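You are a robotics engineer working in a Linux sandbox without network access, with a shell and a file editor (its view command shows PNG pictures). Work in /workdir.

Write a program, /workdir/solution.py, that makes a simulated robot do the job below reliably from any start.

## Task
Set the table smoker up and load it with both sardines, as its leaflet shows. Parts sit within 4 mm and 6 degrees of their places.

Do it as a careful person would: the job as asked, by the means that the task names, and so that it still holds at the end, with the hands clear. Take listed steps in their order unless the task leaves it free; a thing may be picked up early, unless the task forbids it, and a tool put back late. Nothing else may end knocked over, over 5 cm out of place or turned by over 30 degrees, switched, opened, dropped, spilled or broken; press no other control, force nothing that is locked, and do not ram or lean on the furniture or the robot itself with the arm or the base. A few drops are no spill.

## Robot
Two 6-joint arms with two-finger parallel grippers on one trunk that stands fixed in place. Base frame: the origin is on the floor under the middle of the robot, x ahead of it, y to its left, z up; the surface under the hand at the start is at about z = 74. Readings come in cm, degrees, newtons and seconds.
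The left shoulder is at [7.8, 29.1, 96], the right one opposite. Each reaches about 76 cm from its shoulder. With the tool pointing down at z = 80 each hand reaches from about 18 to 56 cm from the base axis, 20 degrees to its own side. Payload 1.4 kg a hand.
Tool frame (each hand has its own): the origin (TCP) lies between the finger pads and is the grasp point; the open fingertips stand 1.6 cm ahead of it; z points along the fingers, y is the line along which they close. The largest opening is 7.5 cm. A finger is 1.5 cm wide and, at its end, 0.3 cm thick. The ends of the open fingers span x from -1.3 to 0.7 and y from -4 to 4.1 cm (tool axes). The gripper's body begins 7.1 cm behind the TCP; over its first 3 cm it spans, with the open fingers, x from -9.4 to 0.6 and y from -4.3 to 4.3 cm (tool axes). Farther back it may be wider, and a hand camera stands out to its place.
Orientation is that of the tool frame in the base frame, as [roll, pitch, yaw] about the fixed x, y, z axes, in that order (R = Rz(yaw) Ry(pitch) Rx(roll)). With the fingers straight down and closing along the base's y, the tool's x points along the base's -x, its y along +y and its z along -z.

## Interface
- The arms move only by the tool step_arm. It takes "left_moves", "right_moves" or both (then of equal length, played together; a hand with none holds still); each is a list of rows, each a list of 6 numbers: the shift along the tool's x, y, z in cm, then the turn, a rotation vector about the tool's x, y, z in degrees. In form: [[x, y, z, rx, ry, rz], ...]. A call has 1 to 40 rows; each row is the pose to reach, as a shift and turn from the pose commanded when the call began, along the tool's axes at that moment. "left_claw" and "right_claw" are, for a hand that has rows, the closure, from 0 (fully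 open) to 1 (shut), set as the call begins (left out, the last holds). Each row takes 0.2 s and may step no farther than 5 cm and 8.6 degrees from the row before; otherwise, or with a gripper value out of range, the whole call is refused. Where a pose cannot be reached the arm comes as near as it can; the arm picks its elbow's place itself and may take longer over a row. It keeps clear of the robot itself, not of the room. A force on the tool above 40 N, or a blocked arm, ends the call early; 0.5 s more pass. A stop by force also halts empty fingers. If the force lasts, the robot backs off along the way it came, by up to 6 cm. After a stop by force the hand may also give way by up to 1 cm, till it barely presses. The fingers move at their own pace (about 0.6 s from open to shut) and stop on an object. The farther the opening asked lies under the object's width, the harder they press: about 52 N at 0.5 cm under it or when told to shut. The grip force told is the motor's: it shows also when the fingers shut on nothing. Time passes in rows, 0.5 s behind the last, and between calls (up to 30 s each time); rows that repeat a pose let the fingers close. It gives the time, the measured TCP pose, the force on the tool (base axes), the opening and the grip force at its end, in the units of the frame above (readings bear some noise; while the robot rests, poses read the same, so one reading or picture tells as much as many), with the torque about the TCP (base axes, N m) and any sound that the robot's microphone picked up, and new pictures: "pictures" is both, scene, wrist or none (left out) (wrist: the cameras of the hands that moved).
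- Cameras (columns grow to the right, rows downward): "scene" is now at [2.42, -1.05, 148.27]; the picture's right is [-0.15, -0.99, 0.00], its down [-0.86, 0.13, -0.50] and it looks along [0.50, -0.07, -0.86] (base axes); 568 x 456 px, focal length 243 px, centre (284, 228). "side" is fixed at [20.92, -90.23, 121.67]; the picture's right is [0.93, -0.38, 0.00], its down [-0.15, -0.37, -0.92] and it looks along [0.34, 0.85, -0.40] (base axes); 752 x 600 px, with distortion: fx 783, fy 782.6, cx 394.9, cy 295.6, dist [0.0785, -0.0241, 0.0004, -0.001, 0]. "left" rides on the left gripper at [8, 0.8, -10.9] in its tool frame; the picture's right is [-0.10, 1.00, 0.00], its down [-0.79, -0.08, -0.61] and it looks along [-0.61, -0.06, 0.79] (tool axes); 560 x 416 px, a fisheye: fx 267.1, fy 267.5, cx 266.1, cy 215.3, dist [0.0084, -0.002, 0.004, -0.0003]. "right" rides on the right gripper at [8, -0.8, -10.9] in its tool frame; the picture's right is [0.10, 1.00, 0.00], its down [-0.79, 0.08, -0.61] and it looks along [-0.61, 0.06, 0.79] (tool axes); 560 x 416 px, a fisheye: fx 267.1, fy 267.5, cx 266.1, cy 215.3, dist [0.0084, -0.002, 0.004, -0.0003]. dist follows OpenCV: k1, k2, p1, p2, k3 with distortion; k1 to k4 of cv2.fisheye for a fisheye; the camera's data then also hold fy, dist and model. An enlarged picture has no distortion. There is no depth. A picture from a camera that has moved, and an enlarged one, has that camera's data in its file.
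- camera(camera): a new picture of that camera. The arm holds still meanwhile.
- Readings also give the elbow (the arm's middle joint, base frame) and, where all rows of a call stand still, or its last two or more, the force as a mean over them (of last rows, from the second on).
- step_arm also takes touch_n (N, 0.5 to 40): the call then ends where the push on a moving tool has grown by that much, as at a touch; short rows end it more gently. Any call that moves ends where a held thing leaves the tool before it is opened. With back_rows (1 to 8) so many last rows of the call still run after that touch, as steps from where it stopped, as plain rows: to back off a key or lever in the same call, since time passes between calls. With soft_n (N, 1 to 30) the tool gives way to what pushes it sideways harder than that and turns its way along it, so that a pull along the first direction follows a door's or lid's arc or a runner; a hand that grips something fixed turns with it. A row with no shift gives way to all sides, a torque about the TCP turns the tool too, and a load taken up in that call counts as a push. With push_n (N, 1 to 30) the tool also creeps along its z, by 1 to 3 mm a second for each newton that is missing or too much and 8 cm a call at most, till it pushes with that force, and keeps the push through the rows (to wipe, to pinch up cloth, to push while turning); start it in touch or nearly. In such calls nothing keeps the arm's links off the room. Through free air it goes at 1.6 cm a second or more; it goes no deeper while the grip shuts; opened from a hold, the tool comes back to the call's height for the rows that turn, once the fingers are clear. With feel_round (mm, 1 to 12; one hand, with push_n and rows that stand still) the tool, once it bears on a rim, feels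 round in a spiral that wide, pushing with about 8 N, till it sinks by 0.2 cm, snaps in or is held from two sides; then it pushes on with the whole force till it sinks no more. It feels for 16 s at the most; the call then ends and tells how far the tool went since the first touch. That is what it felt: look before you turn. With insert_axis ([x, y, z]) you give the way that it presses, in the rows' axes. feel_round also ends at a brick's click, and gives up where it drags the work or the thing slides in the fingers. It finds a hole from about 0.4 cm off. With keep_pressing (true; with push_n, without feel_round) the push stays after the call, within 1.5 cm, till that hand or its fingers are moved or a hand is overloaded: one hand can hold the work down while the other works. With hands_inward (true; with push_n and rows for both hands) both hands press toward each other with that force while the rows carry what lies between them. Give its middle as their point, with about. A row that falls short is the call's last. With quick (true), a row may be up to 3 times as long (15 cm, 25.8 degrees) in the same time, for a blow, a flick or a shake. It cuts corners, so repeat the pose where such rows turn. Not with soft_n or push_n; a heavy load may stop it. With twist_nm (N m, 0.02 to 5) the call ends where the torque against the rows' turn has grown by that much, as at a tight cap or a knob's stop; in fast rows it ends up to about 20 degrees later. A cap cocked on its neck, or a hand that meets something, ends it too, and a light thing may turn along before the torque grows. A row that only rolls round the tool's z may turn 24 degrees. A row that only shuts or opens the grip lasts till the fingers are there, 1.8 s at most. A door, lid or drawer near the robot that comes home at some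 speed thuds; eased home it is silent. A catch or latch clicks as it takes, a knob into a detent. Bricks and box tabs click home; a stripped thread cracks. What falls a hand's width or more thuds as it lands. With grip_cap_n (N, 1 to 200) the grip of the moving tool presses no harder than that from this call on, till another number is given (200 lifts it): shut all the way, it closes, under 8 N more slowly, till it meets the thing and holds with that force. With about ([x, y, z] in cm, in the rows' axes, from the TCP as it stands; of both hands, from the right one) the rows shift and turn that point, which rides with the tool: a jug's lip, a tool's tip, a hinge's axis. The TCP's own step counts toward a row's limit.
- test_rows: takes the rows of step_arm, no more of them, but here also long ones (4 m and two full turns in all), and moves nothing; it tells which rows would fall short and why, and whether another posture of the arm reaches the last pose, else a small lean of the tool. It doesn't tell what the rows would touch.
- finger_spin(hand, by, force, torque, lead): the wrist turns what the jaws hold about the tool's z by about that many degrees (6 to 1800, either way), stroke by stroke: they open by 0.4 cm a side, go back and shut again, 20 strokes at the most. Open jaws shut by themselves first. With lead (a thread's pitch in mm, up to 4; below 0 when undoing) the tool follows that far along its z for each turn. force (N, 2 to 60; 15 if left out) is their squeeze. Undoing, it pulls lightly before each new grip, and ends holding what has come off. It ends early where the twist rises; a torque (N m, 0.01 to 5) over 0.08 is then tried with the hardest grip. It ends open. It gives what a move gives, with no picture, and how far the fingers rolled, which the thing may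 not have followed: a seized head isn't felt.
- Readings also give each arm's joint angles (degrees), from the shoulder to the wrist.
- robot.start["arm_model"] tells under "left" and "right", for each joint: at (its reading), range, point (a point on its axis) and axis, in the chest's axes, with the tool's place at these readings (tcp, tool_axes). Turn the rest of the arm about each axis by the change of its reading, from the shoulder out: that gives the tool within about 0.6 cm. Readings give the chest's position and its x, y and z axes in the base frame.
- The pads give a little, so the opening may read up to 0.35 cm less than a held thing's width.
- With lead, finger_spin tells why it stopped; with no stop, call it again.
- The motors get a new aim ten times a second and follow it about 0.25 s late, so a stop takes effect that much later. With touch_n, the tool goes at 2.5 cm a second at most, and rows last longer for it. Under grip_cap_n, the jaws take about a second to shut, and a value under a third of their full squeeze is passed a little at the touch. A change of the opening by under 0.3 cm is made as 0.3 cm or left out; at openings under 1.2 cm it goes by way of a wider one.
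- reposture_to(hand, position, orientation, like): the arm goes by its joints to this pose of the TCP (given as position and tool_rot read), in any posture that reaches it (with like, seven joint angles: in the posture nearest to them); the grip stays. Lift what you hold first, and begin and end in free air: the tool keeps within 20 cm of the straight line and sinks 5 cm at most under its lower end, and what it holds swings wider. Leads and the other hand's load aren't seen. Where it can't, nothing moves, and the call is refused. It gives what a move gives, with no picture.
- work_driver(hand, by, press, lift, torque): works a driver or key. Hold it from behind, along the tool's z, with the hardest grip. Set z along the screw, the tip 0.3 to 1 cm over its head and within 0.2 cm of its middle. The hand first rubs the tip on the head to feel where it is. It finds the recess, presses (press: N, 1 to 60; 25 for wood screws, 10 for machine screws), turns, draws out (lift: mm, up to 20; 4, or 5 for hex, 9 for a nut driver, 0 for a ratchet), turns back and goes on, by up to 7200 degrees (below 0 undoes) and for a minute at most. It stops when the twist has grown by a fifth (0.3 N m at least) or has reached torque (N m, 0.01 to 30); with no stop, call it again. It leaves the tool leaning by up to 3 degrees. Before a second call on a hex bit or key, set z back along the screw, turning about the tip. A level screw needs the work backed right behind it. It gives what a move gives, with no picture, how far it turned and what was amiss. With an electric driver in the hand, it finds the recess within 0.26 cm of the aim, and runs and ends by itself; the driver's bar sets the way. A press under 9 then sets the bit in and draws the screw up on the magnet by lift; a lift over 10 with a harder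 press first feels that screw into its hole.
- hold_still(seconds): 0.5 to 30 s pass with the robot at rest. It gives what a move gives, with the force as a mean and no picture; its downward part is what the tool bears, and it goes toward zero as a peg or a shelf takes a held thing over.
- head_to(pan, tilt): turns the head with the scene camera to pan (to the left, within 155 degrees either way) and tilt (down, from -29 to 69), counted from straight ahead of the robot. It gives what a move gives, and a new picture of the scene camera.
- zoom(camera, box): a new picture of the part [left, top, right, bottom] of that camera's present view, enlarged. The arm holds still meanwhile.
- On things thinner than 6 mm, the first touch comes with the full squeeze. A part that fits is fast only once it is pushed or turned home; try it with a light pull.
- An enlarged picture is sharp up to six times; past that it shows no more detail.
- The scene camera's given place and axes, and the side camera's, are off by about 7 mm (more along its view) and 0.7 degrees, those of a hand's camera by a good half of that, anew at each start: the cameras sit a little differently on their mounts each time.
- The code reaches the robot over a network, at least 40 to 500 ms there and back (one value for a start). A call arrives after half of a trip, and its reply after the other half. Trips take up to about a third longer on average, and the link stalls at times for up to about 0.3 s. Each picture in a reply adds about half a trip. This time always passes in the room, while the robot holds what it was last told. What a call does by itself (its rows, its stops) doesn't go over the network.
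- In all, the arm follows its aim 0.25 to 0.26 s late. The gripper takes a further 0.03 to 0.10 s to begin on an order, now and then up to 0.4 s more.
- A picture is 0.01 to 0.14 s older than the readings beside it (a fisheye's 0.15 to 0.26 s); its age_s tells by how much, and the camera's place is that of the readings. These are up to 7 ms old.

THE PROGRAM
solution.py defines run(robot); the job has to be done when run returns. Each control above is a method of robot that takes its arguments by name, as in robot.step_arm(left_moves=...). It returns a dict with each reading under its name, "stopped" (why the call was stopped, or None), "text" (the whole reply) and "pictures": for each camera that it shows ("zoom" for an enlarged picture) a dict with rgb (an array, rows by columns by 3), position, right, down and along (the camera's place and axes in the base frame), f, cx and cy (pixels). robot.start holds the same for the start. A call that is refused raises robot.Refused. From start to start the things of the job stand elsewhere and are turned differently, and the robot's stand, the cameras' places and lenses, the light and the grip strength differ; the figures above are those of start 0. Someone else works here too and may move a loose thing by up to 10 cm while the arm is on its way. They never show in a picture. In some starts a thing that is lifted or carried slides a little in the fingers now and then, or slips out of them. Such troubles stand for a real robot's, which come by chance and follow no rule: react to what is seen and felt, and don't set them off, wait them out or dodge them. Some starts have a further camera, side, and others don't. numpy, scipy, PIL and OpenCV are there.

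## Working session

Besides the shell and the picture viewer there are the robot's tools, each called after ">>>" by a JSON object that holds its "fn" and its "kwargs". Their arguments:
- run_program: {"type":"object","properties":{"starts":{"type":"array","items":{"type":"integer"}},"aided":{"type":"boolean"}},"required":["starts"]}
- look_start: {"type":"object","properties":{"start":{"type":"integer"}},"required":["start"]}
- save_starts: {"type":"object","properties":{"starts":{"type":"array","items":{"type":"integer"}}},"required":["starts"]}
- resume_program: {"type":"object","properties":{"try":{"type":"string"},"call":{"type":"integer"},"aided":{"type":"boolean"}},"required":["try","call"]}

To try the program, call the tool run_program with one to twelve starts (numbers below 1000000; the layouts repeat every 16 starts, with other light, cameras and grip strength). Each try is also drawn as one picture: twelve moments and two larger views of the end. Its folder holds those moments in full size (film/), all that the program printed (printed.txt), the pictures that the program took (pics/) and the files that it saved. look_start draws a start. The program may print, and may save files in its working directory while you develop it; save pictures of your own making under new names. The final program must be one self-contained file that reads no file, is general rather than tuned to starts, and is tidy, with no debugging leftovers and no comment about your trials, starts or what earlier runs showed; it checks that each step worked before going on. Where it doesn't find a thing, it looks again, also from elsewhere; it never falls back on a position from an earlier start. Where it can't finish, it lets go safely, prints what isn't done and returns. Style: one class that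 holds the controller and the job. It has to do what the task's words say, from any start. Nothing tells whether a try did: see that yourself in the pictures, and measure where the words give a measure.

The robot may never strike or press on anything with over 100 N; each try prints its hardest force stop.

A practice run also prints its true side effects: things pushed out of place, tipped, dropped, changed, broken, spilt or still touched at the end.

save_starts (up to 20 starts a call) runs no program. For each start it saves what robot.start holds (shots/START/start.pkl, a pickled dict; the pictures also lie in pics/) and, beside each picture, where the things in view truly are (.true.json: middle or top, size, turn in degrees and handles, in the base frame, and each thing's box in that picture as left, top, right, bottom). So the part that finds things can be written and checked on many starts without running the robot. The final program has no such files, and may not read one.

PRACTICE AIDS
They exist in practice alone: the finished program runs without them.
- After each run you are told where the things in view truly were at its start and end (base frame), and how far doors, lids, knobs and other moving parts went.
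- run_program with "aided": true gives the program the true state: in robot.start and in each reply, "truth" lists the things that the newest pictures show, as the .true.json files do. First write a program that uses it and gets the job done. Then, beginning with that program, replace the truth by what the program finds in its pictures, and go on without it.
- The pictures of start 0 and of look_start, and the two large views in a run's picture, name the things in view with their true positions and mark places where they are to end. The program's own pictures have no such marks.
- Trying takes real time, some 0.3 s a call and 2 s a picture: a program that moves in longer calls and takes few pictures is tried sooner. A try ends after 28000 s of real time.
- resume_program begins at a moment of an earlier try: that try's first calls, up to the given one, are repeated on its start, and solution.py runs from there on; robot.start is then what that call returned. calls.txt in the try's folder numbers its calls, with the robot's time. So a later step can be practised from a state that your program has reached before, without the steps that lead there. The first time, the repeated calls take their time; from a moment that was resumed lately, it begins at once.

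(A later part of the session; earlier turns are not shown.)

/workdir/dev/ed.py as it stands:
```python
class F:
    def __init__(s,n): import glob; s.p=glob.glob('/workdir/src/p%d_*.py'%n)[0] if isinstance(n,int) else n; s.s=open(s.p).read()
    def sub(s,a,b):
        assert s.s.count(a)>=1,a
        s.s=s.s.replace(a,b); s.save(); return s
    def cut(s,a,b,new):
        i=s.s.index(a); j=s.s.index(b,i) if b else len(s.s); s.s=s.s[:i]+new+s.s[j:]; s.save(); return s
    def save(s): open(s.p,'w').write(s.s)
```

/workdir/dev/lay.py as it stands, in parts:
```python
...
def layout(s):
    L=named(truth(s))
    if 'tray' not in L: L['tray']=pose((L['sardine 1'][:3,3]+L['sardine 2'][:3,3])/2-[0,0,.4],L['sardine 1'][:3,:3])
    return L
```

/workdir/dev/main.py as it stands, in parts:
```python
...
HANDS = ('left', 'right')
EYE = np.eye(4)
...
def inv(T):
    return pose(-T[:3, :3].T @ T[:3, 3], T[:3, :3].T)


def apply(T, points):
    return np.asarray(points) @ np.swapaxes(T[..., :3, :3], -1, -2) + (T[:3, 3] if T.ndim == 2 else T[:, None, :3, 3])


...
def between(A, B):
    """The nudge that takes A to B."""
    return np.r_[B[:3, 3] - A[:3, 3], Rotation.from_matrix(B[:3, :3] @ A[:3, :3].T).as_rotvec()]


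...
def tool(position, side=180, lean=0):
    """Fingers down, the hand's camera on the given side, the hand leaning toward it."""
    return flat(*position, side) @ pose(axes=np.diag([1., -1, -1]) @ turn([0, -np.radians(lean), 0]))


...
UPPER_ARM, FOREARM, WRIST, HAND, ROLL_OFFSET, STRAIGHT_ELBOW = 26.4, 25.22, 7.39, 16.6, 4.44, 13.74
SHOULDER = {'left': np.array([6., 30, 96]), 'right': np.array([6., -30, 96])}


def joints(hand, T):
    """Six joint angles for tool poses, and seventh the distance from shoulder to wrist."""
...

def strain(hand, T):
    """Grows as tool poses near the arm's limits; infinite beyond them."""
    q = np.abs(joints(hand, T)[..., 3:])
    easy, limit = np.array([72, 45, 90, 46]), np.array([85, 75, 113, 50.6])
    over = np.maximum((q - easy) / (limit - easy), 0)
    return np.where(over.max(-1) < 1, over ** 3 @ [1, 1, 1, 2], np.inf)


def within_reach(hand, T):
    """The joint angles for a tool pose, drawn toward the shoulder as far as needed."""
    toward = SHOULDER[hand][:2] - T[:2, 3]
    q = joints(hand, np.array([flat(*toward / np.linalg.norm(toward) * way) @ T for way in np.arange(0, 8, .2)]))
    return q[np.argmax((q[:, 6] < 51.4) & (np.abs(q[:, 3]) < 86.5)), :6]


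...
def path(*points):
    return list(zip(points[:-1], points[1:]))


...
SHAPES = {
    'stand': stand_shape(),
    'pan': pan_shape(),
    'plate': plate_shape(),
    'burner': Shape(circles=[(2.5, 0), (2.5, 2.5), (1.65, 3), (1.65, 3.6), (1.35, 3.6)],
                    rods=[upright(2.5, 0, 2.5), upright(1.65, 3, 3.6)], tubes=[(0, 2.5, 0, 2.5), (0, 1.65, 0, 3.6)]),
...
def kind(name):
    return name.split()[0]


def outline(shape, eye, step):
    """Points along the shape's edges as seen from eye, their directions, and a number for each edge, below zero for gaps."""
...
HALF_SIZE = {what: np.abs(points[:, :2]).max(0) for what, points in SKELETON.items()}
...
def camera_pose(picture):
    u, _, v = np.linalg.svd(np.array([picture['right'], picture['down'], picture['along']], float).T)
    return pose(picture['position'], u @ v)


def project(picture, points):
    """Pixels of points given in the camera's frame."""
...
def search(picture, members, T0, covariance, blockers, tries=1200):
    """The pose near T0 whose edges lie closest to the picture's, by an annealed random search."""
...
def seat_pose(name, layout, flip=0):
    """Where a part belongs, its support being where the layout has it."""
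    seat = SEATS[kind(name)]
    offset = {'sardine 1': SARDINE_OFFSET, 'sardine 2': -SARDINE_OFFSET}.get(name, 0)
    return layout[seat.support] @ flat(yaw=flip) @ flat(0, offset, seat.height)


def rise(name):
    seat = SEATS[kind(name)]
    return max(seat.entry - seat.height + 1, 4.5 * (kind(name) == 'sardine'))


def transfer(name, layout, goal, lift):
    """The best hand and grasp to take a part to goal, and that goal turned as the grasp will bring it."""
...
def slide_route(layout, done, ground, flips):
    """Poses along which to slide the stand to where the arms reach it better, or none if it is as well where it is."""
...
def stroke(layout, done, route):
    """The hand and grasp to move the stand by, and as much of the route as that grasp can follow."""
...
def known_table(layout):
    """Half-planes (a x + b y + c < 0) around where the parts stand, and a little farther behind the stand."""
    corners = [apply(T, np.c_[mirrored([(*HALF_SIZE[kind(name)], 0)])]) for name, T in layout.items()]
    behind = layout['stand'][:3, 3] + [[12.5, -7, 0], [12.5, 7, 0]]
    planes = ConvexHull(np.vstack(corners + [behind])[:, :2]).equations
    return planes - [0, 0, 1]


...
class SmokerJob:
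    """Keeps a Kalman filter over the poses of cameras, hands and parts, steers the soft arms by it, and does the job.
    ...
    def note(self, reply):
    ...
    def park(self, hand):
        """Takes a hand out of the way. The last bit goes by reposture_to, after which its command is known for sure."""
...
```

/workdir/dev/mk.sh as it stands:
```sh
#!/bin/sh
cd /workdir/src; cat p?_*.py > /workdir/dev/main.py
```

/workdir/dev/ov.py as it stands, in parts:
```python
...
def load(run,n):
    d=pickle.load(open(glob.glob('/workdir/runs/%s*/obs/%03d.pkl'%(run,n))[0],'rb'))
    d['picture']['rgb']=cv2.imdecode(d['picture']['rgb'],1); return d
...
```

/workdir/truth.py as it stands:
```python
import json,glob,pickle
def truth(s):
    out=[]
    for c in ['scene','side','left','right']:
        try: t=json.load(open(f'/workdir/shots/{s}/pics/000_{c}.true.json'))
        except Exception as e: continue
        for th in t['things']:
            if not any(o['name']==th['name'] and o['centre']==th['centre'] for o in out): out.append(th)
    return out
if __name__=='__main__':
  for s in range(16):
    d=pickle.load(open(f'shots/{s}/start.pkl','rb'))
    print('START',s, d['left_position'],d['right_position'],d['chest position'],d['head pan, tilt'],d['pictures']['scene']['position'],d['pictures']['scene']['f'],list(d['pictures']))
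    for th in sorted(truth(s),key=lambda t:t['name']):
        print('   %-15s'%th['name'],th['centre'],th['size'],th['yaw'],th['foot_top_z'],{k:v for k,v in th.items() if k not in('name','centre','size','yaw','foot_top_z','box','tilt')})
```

View /workdir/v/a.png

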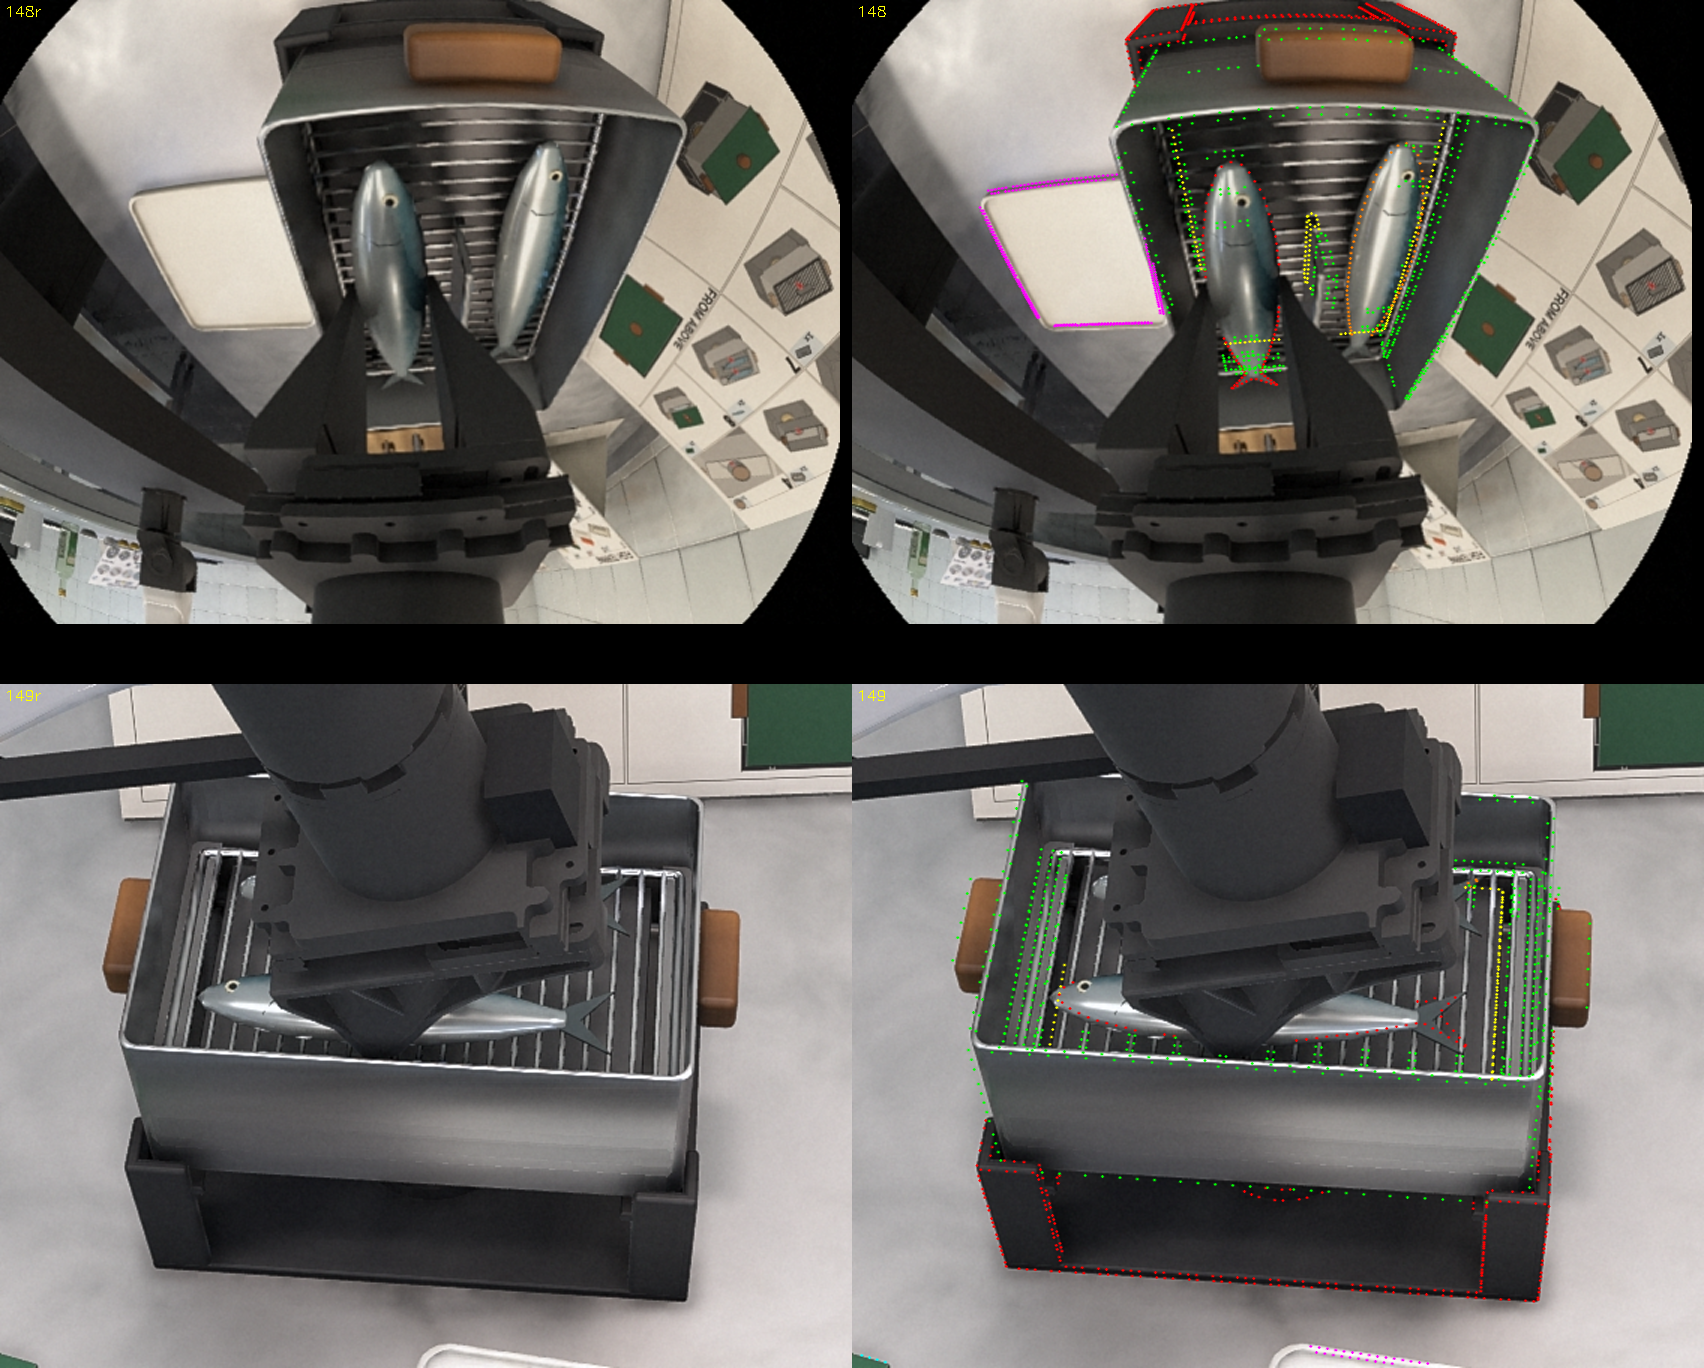

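```bash
cd /workdir/dev; export OMP_NUM_THREADS=1; cat > fish2.py <<'E'
import sys,glob,pickle
from ov import *
rows=[]
def rect(d,n,z):
    p=d['picture']; S=60
    x,y=np.meshgrid(np.arange(-8,8,1/S)+.5/S,np.arange(2.2,-2.2,-1/S)-.5/S)
    px=project(p,apply(d['after'][n],np.dstack([x,y,x*0+z]))).astype(np.float32)
    im=cv2.remap(p['rgb'],px[...,0],px[...,1],cv2.INTER_CUBIC)
    for u in range(-7,8): cv2.line(im,((u+8)*S,0),((u+8)*S,10),(255,0,0),1); 
    pts=outline(SHAPES['sardine'],inv(d['after'][n])[:3,3],.4)[0]; e=inv(d['after'][n])[:3,3]
    pts=pts+(e-pts)*((z-pts[:,2])/(e[2]-pts[:,2]))[:,None]
    for a,b,_ in pts: cv2.circle(im,(int((a+8)*S),int((2.2-b)*S)),1,(255,0,0),-1)
    cv2.putText(im,'%s eye %s'%(d['camera'],np.round(e)),(4,26),0,.5,(255,255,0),1)
    return im
for a in sys.argv[1:]:
    r,n,k=a.split(':'); d=load(r,int(n)); rows.append(rect(d,'sardine '+k,.8))
if len(rows)%2: rows.append(0*rows[0])
cv2.imwrite('/workdir/v/a.png',np.vstack([np.hstack(rows[i:i+2]) for i in range(0,len(rows),2)])[...,::-1])
E
grep -n "sar[12]\*" ../runs/010_start3/trace.txt | cut -c1-50 | head -8;  grep -n "sar[12]\*" ../runs/010_start1/trace.txt | cut -c1-50 | head -30
python - <<'E'
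import json,glob
t=json.load(open(sorted(glob.glob('/workdir/shots/*/pics/*scene*.true.json'))[0]))
for x in (t if isinstance(t,list) else t.get('things',t)):
    print(x)
E
```

```text
7:   #7 s sar1*89 [-.00 -.03 -.02][-0.0 -0.0 0.0] 
8:   #8 s sar2*92 [-.00 -.03 -.01][0.0 0.0 0.0] 
43:   #22 s sar1*90 [-.00 -.00 -.01][-0.0 -0.0 0.0
44:   #23 s sar2*92 [.00 .00 -.01][0.0 0.0 -0.0] 
82:   #38 s sar1*89 [-.00 -.00 -.00][-0.0 -0.0 0.0
83:   #39 s sar2*91 [.00 .00 -.00][0.0 0.0 -0.0] 
425:   #126 l sar1*92 [.16 -.16 -.58][1.0 0.6 0.7]
427:   #127 l sar1*82 [.06 -.11 -.07][-0.1 0.2 0.2
7:   #7 s sar1*92 [.02 -.03 -.02][0.0 -0.3 0.1] 
8:   #8 s sar2*95 [.01 -.03 -.02][-0.0 -0.2 0.1] 
536:   #132 l sar1*94 [-.19 -.36 .18][-0.3 -0.3 -0
538:   #133 l sar1*80 [.06 -.02 -.07][-0.1 0.4 -0.
541:   #134 l sar1*77 [.03 .01 -.01][-0.0 0.1 0.0]
555:   #136 l sar1*72 [-.07 -.05 .03][-0.3 -0.7 -1
565:   #141 l sar1*46 pan*69 sta*65 [.00 .00 -.00]
575:   #143 l sar1*63 pan*69 sta*64 [-.00 -.00 .02
580:   #146 s pan*83 sta*79 sar1*72 [-.18 -.07 -.1
585:   #147 l sar2*97 [.03 -.18 -.00][-0.2 -0.1 1.
590:   #149 l sar2*88 [-.03 -.00 .05][-0.1 0.0 -0.
599:   #150 l sar2*79 [.01 .08 -.06][-0.1 -0.1 -0.
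602:   #151 l sar2*79 [-.05 .06 .08][-0.6 -0.4 -0.
605:   #152 l sar2*77 pan*75 [.01 .01 .00][0.2 0.2
608:   #154 l sar2*76 panJ*68 [-.00 -.01 .01][0.1 
612:   #156 l sar2*73 pan*65 sta*79 [-.00 -.01 .01
618:   #158 l sar2*79 pan*57 sta*80 [.00 .01 -.01]
622:   #160 l sar2*56 [.10 -.14 .01][0.2 0.2 -0.6]
{'name': 'smoker stand', 'centre': [54.5, -3.7, 77.7], 'size': [19.6, 12.8, 7.4], 'yaw': 105.0, 'tilt': 0, 'foot_top_z': [74.0, 81.4], 'box': [242, 172, 300, 228]}
{'name': 'spirit burner', 'centre': [42.4, -20.0, 75.8], 'size': [5.0, 5.0, 3.6], 'yaw': -109.0, 'tilt': 0, 'foot_top_z': [74.0, 77.6], 'box': [319, 220, 335, 232]}
{'name': 'smoke pan', 'centre': [58.3, 24.1, 77.9], 'size': [21.2, 11.6, 7.8], 'yaw': -1.0, 'tilt': 0, 'foot_top_z': [74.0, 81.8], 'box': [186, 171, 215, 228]}
{'name': 'wood chip cup', 'centre': [30.6, -17.7, 75.0], 'size': [4.5, 4.5, 2.0], 'yaw': -75.0, 'tilt': 0, 'foot_top_z': [74.0, 76.0], 'box': [320, 251, 335, 267]}
{'name': 'drip plate', 'centre': [55.8, -34.2, 75.7], 'size': [15.3, 10.6, 3.4], 'yaw': -70.0, 'tilt': 0, 'foot_top_z': [74.0, 77.4], 'box': [332, 173, 382, 211]}
{'name': 'wire rack', 'centre': [38.6, -34.7, 75.5], 'size': [17.4, 10.6, 3.0], 'yaw': 91.0, 'tilt': 0, 'foot_top_z': [74.0, 77.0], 'box': [342, 216, 401, 250]}
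{'name': 'sardine', 'centre': [34.7, -3.1, 75.2], 'size': [13.6, 2.8, 1.6], 'yaw': -87.0, 'tilt': 0, 'foot_top_z': [74.4, 76.0], 'box': [260, 247, 302, 259]}
{'name': 'sardine', 'centre': [40.3, -2.8, 75.2], 'size': [13.6, 2.8, 1.6], 'yaw': -87.0, 'tilt': 0, 'foot_top_z': [74.4, 76.0], 'box': [258, 231, 298, 244]}
{'name': 'smoker lid', 'centre': [36.6, 19.3, 75.9], 'size': [18.8, 12.0, 3.8], 'yaw': -96.0, 'tilt': 0, 'foot_top_z': [74.0, 77.8], 'box': [179, 239, 241, 276]}
{'name': 'sardine tray', 'centre': [37.5, -2.9, 74.4], 'size': [16.0, 12.5, 0.9], 'yaw': -87.0, 'tilt': 0, 'foot_top_z': [74.0, 74.9], 'box': [253, 226, 306, 268]}
```

```bash
cd /workdir/dev; export OMP_NUM_THREADS=1; python fish2.py 010_start3:7:1 010_start3:8:2 010_start1:7:1 010_start1:8:2 010_start3:126:1 010_start3:127:1 010_start1:147:2 010_start1:149:2 010_start3:129:1 010_start3:148:2
```

```text
(no output)
```

View /workdir/v/a.png

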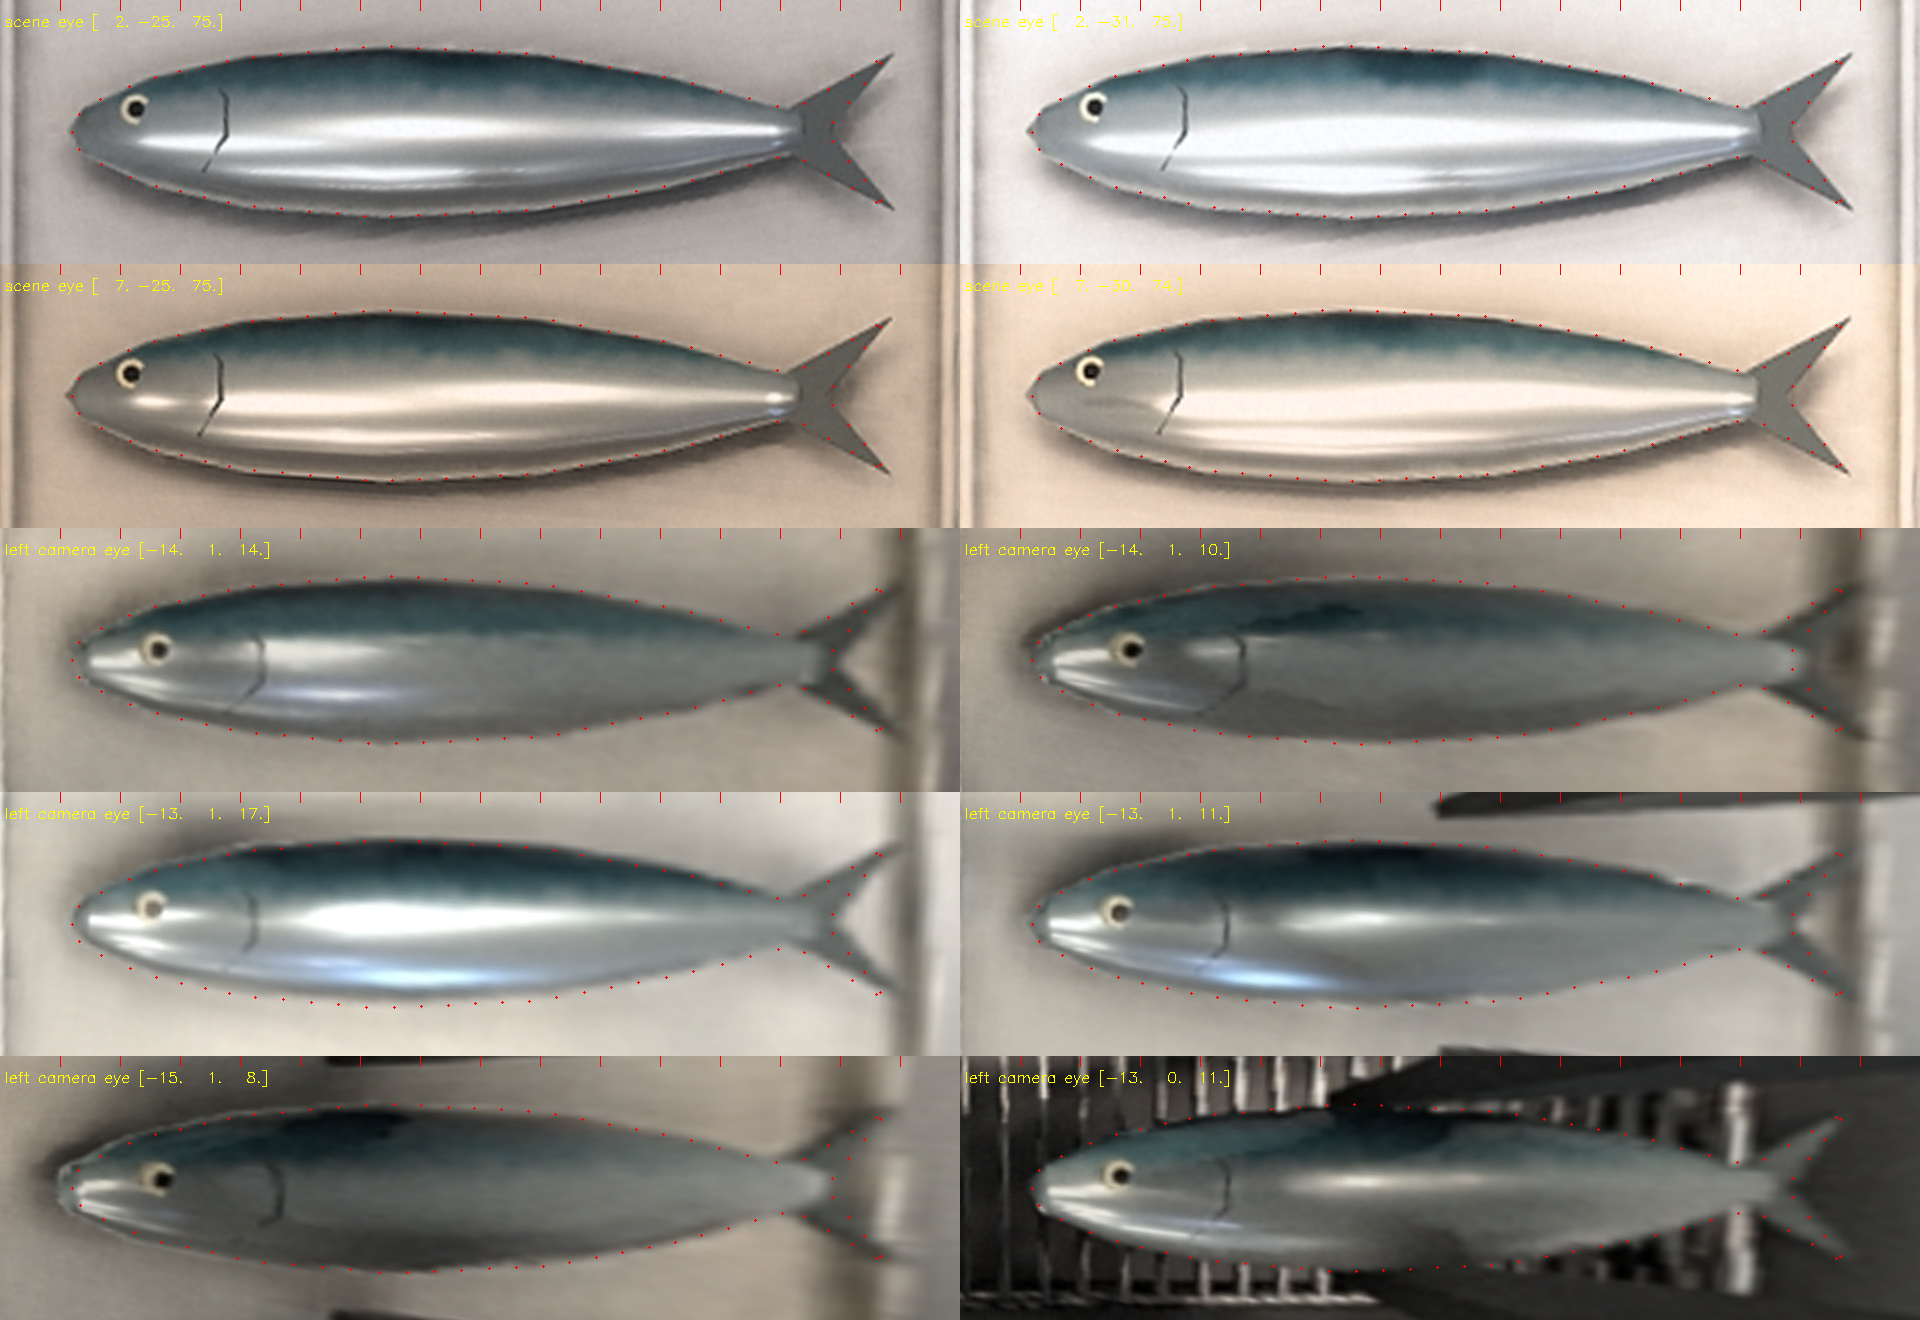

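```bash
cd /workdir; cp solution.py dev/wrapper.py; cat > solution.py <<'E'
import sys; sys.path.insert(0,'/workdir/dev')
from main import *
import pickle
def run(robot):
    j=SmokerJob(robot); j.park('left'); out=[]
    hand='right'; j.park(hand)
    start=tool((42,-20,92)); o=Rotation.from_matrix(start[:3,:3]).as_euler('xyz',degrees=True)
    j.note(robot.reposture_to(hand=hand,position=[42,-20,92],orientation=o.tolist()))
    for z in (76,90):
      for y in (-40,-30,-20,-12,-4,4,12):
        for side in (90,135,180,225,270):
          for lean in (0,20,40):
            xs=np.arange(40,15,-1.)
            poses=[tool((x,y,z),side,lean) for x in xs]
            ok=np.isfinite(strain(hand,np.array(poses)))
            poses=[T for T,k in zip(poses,ok) if k]
            if not poses: continue
            steps=[between(EYE,inv(start)@T) for T in poses]
            try: r=robot.test_rows(right_moves=[[float(v) for v in np.r_[s[:3],np.degrees(s[3:])]] for s in steps])
            except robot.Refused as e: r=dict(text='REFUSED '+str(e))
            out.append((z,y,side,lean,xs[ok],{k:v for k,v in r.items() if k not in('pictures','truth')}))
    pickle.dump(out,open('probe.pkl','wb')); print(len(out)); print(out[40][-1])
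E
```

```text
(no output)
```

>>> {"fn": "run_program", "kwargs": {"starts": [0], "aided": true}}

```text
start 0: the program ran to its end; ended at 39 s after 183 calls; force stops 0; side effects: none; picture: runs/011_start0/film.png
truly, at the start (base frame, cm): smoker stand middle [54.5, -3.7, 77.7], turned 105.0 degrees; spirit burner middle [42.4, -20.0, 75.8], turned -109.0 degrees; smoke pan middle [58.3, 24.1, 77.9], turned -1.0 degrees; wood chip cup middle [30.6, -17.7, 75.0], turned -75.0 degrees; drip plate middle [55.8, -34.2, 75.7], turned -70.0 degrees; wire rack middle [38.6, -34.7, 75.5], turned 91.0 degrees; sardine middle [34.7, -3.1, 75.2], turned -87.0 degrees; sardine middle [40.3, -2.8, 75.2], turned -87.0 degrees; smoker lid middle [36.6, 19.3, 75.9], turned -96.0 degrees; sardine tray middle [37.5, -2.9, 74.4], turned -87.0 degrees
truly, at the end (base frame, cm): smoker stand middle [54.5, -3.7, 77.7], turned 105.0 degrees; spirit burner middle [42.4, -20.0, 75.8], turned -109.0 degrees; smoke pan middle [58.3, 24.1, 77.9], turned -1.0 degrees; wood chip cup middle [30.6, -17.7, 75.0], turned -75.0 degrees; drip plate middle [55.8, -34.2, 75.7], turned -70.0 degrees; wire rack middle [38.6, -34.7, 75.5], turned 91.0 degrees; sardine middle [34.7, -3.1, 75.2], turned -87.0 degrees; sardine middle [40.3, -2.8, 75.2], turned -87.0 degrees; smoker lid middle [36.6, 19.3, 75.9], turned -96.0 degrees; sardine tray middle [37.5, -2.9, 74.4], turned -87.0 degrees; end wall middle [42.2, -54.0, 78.5], turned -90.0 degrees; wall clamp middle [37.4, -53.3, 76.5], turned 0.0 degrees; table smoker leaflet middle [78.9, -7.6, 87.3], turned -85.0 degrees; long wall middle [47.0, -58.5, 78.5], turned -90.0 degrees; long wall middle [51.8,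 -58.5, 78.5], turned -90.0 degrees; draining rack middle [44.6, -58.5, 75.0], turned -90.0 degrees
180
{'stopped': None, 'text': "right hand would fall short: row 19, 20, 21, 22, 23, 24, 25 (row 19: the arm would meet the robot's body; short by 0.7 cm and 0.0 degrees; no clear posture reaches the last pose from here)", 'right hand would fall short': "row 19, 20, 21, 22, 23, 24, 25 (row 19: the arm would meet the robot's body; short by 0.7 cm and 0.0 degrees; no clear posture reaches the last pose from here)"}
```

```bash
cd /workdir/dev; cp wrapper.py ../solution.py; cat > probe.py <<'E'
from main import *
import pickle,re,collections
out=pickle.load(open('/workdir/runs/011_start0/probe.pkl','rb'))
T=collections.defaultdict(dict); why=collections.Counter()
for z,y,side,lean,xs,r in out:
    m=re.search(r'\(row (\d+): ([^;]*);',r['text'])
    if m: why[m.group(2)]+=1
    T[z,side,lean][y]='%d%s'%(xs[int(m.group(1))-1],'b' if 'body' in m.group(2) else '?') if m else '(%d)'%xs[-1]
print(why)
for k in sorted(T): print(k,' '.join('%5s'%T[k].get(y,'-') for y in (-40,-30,-20,-12,-4,4,12)))
E
python probe.py
```

```text
Counter({"the arm would meet the robot's body": 104})
(76, 90, 0)   22b   22b   22b  (38)     -     -     -
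(76, 90, 20)   22b   22b  (35)     -     -     -     -
(76, 90, 40)   22b  (29)     -     -     -     -     -
(76, 135, 0)   20b   20b   20b   20b   20b   20b   20b
(76, 135, 20)   27b   27b   27b   27b   27b   27b   27b
(76, 135, 40)   28b   28b   28b   28b   28b  (32)     -
(76, 180, 0)   17b   20b   18b   16b   16b   16b   16b
(76, 180, 20)   29b   30b   30b   30b   29b   29b   29b
(76, 180, 40)   31b   31b   31b   31b   31b   31b   31b
(76, 225, 0)   21b   21b   21b   21b   21b   20b   20b
(76, 225, 20)   22b   25b   25b   25b   25b   25b   25b
(76, 225, 40)   23b   27b   27b   27b   27b   27b   27b
(76, 270, 0)   22b   22b   22b   22b   22b   22b   22b
(76, 270, 20)  (35)   22b   22b   22b   22b   22b   22b
(76, 270, 40)     -  (29)   22b   22b   22b   22b   22b
(90, 90, 0)  (16)   18b  (20)  (38)     -     -     -
(90, 90, 20)  (16)   18b  (35)     -     -     -     -
(90, 90, 40)  (16)  (29)     -     -     -     -     -
(90, 135, 0)   17b  (16)  (16)  (16)  (16)  (16)  (19)
(90, 135, 20)   22b   18b  (16)  (16)  (19)  (23)     -
(90, 135, 40)   24b   19b  (19)  (23)  (27)     -     -
(90, 180, 0)  (16)   21b  (16)  (16)  (16)  (16)  (16)
(90, 180, 20)  (16)   25b  (16)  (16)  (16)  (16)  (16)
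(90, 180, 40)  (16)   27b  (16)  (16)  (16)  (16)  (16)
(90, 225, 0)  (16)   16b   17b  (16)  (16)  (16)  (16)
(90, 225, 20)  (16)   18b   21b  (16)  (16)  (16)  (16)
(90, 225, 40)  (19)   19b   23b   18b  (16)  (16)  (16)
(90, 270, 0)  (20)   18b  (16)  (16)  (16)  (16)  (16)
(90, 270, 20)  (35)   18b  (16)  (16)  (16)  (16)  (16)
(90, 270, 40)     -  (29)  (16)  (16)  (16)  (16)  (16)
```

```bash
cd /workdir/dev; cat st2.py lay.py det1.py; ls ../shots | tr '\n' ' '
```

```text
from lay import *
def lean(g): return -round(np.degrees(np.arcsin(g.pose[2,0])))
def dry(L,tag):
    t=time.time(); ground=known_table(L); done=[]; flips=[0,180]; txt='%s (%.0f %.0f %.0f)'%(tag,*L['stand'][:2,3],heading(L['stand'])); worst=0
    for n in STEPS:
        route=slide_route(L,done,ground,flips)
        while route:
            nm,h,g,part=stroke(L,done,route)
            if not part: txt+=' STUCK'; break
            L=with_stand_at(part[-1],L,done); route=route[len(part):]
            txt+=' [%s %s%d n%d>%.0f %.0f %.0f]'%(nm[:3],h[0],lean(g),len(part),*L['stand'][:2,3],heading(L['stand']))
        flip=0
        if kind(n)=='sardine':
            flip=outlook(L,done,L['stand'][None],flips)[1][0]; flips=[flip]
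        goal=seat_pose(n,L,flip); p=transfer(n,L,goal,rise(n))
        if p.cost>DETOUR+1:
            q=stopover(n,L,goal,ground)
            if q.cost+1.5<p.cost:
                L[n]=q.goal; txt+=' {%s%d>%.0f %.0f %.0f}'%(q.hand[0],lean(q.grasp),*q.goal[:2,3],heading(q.goal)); p=transfer(n,L,goal,rise(n))
        txt+=' %s:%s%d/%.1f'%(n[:2],p.hand[0],lean(p.grasp),p.cost); L[n]=p.goal; done.append(n); worst=max(worst,p.cost)
    print(txt,'%.0fs'%(time.time()-t),flush=True)
if __name__=='__main__':
    for s in map(int,sys.argv[1:]): dry(layout(s),str(s))
from main import *
import sys,time; sys.path.insert(0,'/workdir')
from truth import truth
np.set_printoptions(linewidth=220,suppress=True)
NAME={'smoker stand':'stand','spirit burner':'burner','smoke pan':'pan','wood chip cup':'cup','drip plate':'plate','wire rack':'rack','smoker lid':'lid','sardine tray':'tray'}
def named(tr):
    L={}
    for t in tr:
        n=NAME.get(t['name'])
        if t['name']=='sardine': n='sardine 2' if 'sardine 1' in L else 'sardine 1'
        if n: L[n]=flat(*t['centre'][:2],t['foot_top_z'][0],t['yaw'])
    return L
def layout(s):
    L=named(truth(s))
    if 'tray' not in L: L['tray']=pose((L['sardine 1'][:3,3]+L['sardine 2'][:3,3])/2-[0,0,.4],L['sardine 1'][:3,:3])
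    return L
from lay import *
import pickle
for s in map(int,sys.argv[1:]):
    log=pickle.load(open(f'/workdir/runs/007_start{s}/log.pkl','rb')); L=layout(s%16); t=time.time()
    res={}
    for l,reg in zip([l for l in log if l['tag']=='over'],((19,74,-8,46),(19,74,-48,8))):
        c=with_edges(l['pictures']['zoom']); C=camera_pose(c); v,A=from_above(c,C,reg)
        for k in SHAPES:
            for rank,T in enumerate(candidates(v,A,reg,k,TABLE+.4*(k=='sardine'),4)):
                m=match(c,[(SHAPES[k],EYE)],inv(C)@T,turned(spread((.5,.5,.5),(.5,.5,3*(k not in ROUND))),inv(C)))
                W=C@m.pose; err=min(np.linalg.norm(W[:2,3]-L[n][:2,3])+(abs((heading(W)-heading(L[n])+180)%360-180)/10 if k=='sardine' else 0) for n in L if kind(n)==k)
                res.setdefault(k,[]).append((err<3,m.share,rank,m.count,W))
    txt=''
    for k,r in res.items():
        good=sorted([x for x in r if x[0]],key=lambda x:-x[1]); bad=max([x for x in r if not x[0]],key=lambda x:x[1])
        txt+=' %s %s/%.2f(%.0f,%.0f)'%(k[:3],'%.2f#%d'%good[0][1:3] if good else 'NONE',bad[1],*bad[4][:2,3])
    print(s,txt,'%.0fs'%(time.time()-t),flush=True)
0 1 10 11 12 13 14 15 2 3 4 5 6 7 8 9 
```

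```bash
cd /workdir/dev; export OMP_NUM_THREADS=1; python - <<'E'
from ed import F
F(1).cut('def strain(hand, T):','def within_reach','''def strain(hand, T):
    """Grows as tool poses near the arm's limits or the robot's body; infinite beyond them."""
    inward = -(T[..., 0, :3] @ HAND_CORNERS.T).min(-1) - T[..., 0, 3]
    q = np.concatenate([np.abs(joints(hand, T)[..., 3:]), inward[..., None]], -1)
    easy, limit = np.array([72, 45, 90, 46, -BODY_FRONT - 2.5]), np.array([85, 75, 113, 50.6, -BODY_FRONT])
    over = np.maximum((q - easy) / (limit - easy), 0)
    return np.where(over.max(-1) < 1, over ** 3 @ [1, 1, 1, 2, 1], np.inf)


''').sub("np.array([6., -30, 96])}\n","np.array([6., -30, 96])}\nBODY_FRONT = 19\nHAND_CORNERS = np.array([(x, side * y, z) for x, y, z in ((10, 2, -12), (1, 4.5, -7), (-9.4, 4.5, -7)) for side in (-1, 1)])\n")
F('st2.py').cut("        route=slide_route","            if not part","""        route=slide_route(L,done,ground,flips) if n=='pan' or n=='burner' and transfer(n,L,seat_pose(n,L),rise(n)).cost>2 else []
        while route:
            h,g,part=stroke(L,done,route)
""").sub("nm[:3],","'',")
E
sh mk.sh; (python st2.py 0 1 2 3 4 5 6 7 > /tmp/a.txt 2>&1 &  python st2.py 8 9 10 11 12 13 14 15 > /tmp/b.txt 2>&1; wait); cat /tmp/a.txt /tmp/b.txt
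```

```text
0 (54 -4 105) bu:r25/0.3 [ r30 n4>53 3 120] pa:l25/0.3 cu:l25/0.6 pl:r40/1.7 ra:r40/1.6 sa:l30/0.9 sa:l25/0.3 li:l30/0.5 8s
1 (52 5 -83) bu:l20/0.1 [ l20 n4>45 -0 -98] pa:l10/0.0 cu:l15/0.1 pl:r25/0.9 ra:r25/0.3 sa:r30/0.5 sa:r20/0.1 li:l25/0.3 7s
2 (50 -5 116) bu:r15/0.1 [ r15 n4>43 -5 86] pa:l15/0.1 cu:r15/0.1 pl:r15/0.0 ra:r15/0.0 sa:r20/0.1 sa:r10/0.0 li:r30/0.5 9s
3 (47 5 -94) bu:r25/0.3 pa:l10/0.0 cu:r25/0.5 pl:r40/1.1 ra:l30/0.5 sa:l30/0.9 sa:l15/0.0 li:l20/0.1 2s
4 (55 3 179) bu:l30/0.6 [ r35 n6>48 -6 -106] pa:l30/0.6 cu:r15/0.1 pl:r25/0.9 ra:r20/0.2 sa:r30/0.5 sa:r20/0.2 li:l35/0.7 8s
5 (52 5 -82) bu:l20/0.1 [ l20 n6>45 -5 -142] pa:l0/0.2 cu:r15/0.1 pl:r15/0.1 ra:r0/1.1 sa:r20/0.1 sa:r15/0.8 li:l35/1.0 9s
6 (54 6 -98) bu:l20/0.2 [ l25 n7>47 -6 -113] pa:l25/0.5 cu:r15/0.1 pl:r20/0.1 ra:r20/0.1 sa:r25/0.3 sa:r15/0.3 li:l35/0.7 8s
7 (58 -8 -89) bu:r30/0.4 [ r25 n9>55 -24 16] pa:r50/2.2 cu:r-5/0.8 pl:r20/0.2 ra:r20/0.2 sa:r25/0.3 sa:r20/0.2 li:r30/0.4 8s
8 (51 4 -94) bu:l20/0.1 [ l20 n2>47 4 -94] pa:l10/0.0 cu:r25/0.3 pl:r40/1.0 ra:r35/0.9 sa:l30/1.2 sa:l15/0.1 li:l20/0.2 8s
9 (58 1 97) bu:l35/0.7 [ l40 n4>55 -6 37] {l20>58 16 -160} pa:r50/2.7 cu:r25/0.5 pl:r30/0.7 ra:r30/0.6 sa:r30/1.0 {l15>36 -12 -80} sa:r30/0.6 li:l45/1.4 13s
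10 (60 -7 -91) bu:r35/0.7 [ r35 n4>53 -12 -106] {l20>56 10 -100} pa:r40/1.6 cu:r20/0.1 pl:r30/0.7 ra:r30/0.5 sa:r30/1.5 sa:r25/0.3 li:r35/0.8 10s
11 (62 -0 -87) bu:r45/1.5 [ r45 n3>61 -6 -87] pa:l50/3.9 cu:r35/1.4 pl:r40/2.6 ra:r45/2.0 sa:l-10/inf sa:l-10/inf li:r45/1.4 14s
12 (55 -6 -99) bu:r25/0.3 [ r25 n3>50 -11 -99] pa:l45/1.4 cu:r15/0.1 pl:r30/1.3 ra:r20/0.3 sa:r30/0.7 sa:r15/0.1 li:r40/1.0 7s
13 (52 5 -98) bu:r30/0.5 [ l25 n5>48 -4 -113] pa:l30/0.7 cu:r20/0.1 pl:r30/1.2 ra:r25/0.3 sa:r30/0.5 sa:r20/0.4 li:l35/0.7 8s
14 (52 -6 -84) bu:r20/0.1 [ r20 n1>50 -6 -99] pa:l35/0.8 cu:r20/0.1 pl:r30/0.6 ra:r30/0.6 sa:r30/1.7 sa:r25/0.3 li:r30/0.4 7s
15 (54 1 -180) bu:l30/0.4 [ r30 n6>45 -6 -105] pa:l20/0.2 cu:r10/0.2 pl:r20/0.2 ra:r15/0.1 sa:r25/0.3 sa:r15/0.0 li:l30/0.5 7s
```

```bash
cd /workdir/dev; export OMP_NUM_THREADS=1; cat > plot.py <<'E'
from lay import *
ims=[]
for s in map(int,sys.argv[1:]):
    L=layout(s); g=known_table(L); S=6; im=np.full((60*S,104*S,3),255,np.uint8)
    P=lambda p:(int((52-p[1])*S),int((78-p[0])*S))
    x,y=np.meshgrid(78-np.arange(60*S)/S,52-np.arange(104*S)/S,indexing='ij')
    im[(np.dstack([x,y])@g[:,:2].T+g[:,2]).max(-1)<0]=230
    for n,T in L.items():
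        a,b=HALF_SIZE[kind(n)]; c=apply(T,[(a,b,0),(-a,b,0),(-a,-b,0),(a,-b,0)])
        cv2.polylines(im,[np.array([P(p) for p in c])],True,(0,0,0),1); cv2.putText(im,n[:4],P(T[:2,3]),0,.4,(0,0,255),1)
    for h in HANDS: cv2.circle(im,P(SHOULDER[h]),60*S,(255,0,0),1)
    cv2.putText(im,str(s),(5,20),0,.7,(0,0,0),2); ims.append(im)
cv2.imwrite('/workdir/v/a.png',np.vstack([np.hstack(ims[i:i+2]) for i in range(0,len(ims),2)]))
E
python plot.py 11 9 10 7
```

```text
(no output)
```

View /workdir/v/a.png

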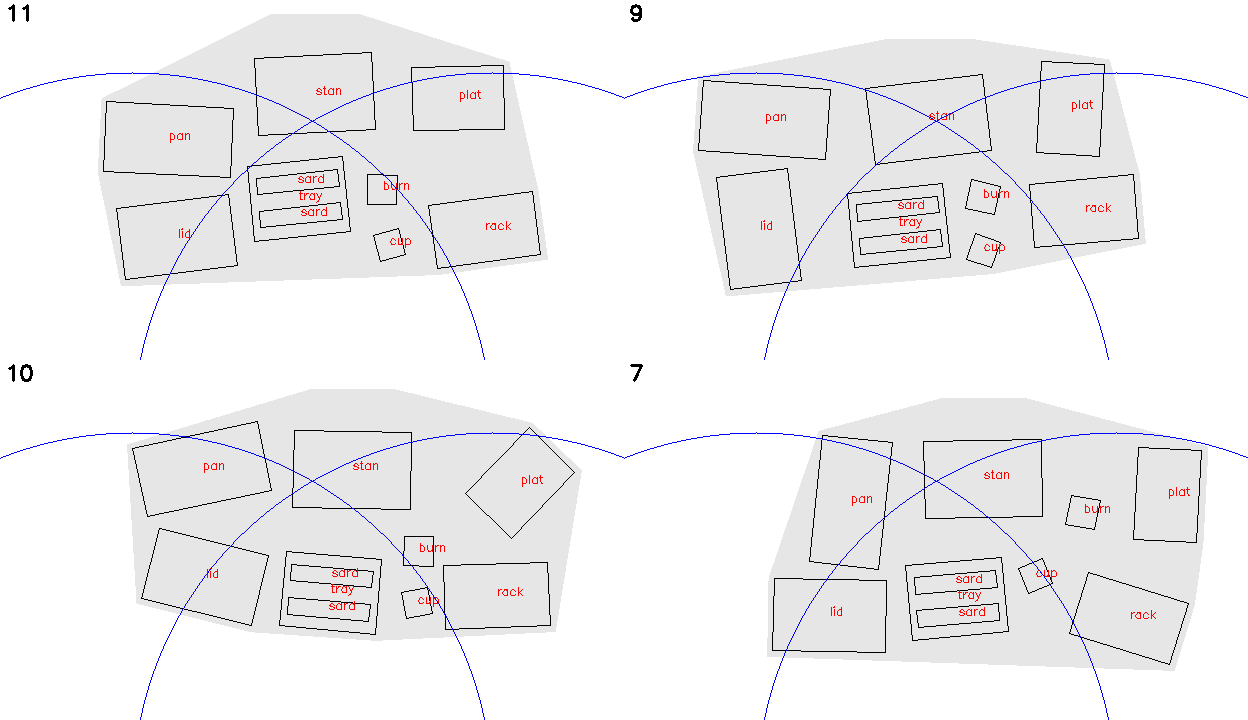

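```bash
cd /workdir/dev; export OMP_NUM_THREADS=1; cat > top2.py <<'E'
from lay import *
import pickle
ims=[]
for s in map(int,sys.argv[1:]):
    st=pickle.load(open(f'/workdir/shots/{s}/start.pkl','rb')); p=st['pictures']['scene']; C=camera_pose(p); S=4
    x,y=np.meshgrid(95-np.arange(80*S)/S,62-np.arange(132*S)/S,indexing='ij')
    px=project(p,apply(inv(C),np.dstack([x,y,x*0+74]))).astype(np.float32)
    im=cv2.remap(p['rgb'],px[...,0],px[...,1],cv2.INTER_CUBIC)
    L=layout(s); g=known_table(L); P=lambda p:(int((62-p[1])*S),int((95-p[0])*S))
    m=((np.dstack([x,y])@g[:,:2].T+g[:,2]).max(-1)<0).astype(np.uint8); im[m>cv2.erode(m,np.ones((3,3)))]=(255,0,0)
    cv2.putText(im,str(s),(5,20),0,.7,(255,255,0),2); ims.append(im)
cv2.imwrite('/workdir/v/a.png',np.vstack([np.hstack(ims[i:i+3]) for i in range(0,len(ims),3)])[...,::-1])
E
python top2.py 11 9 10 7 0 1 4 12 14
```

```text
(no output)
```

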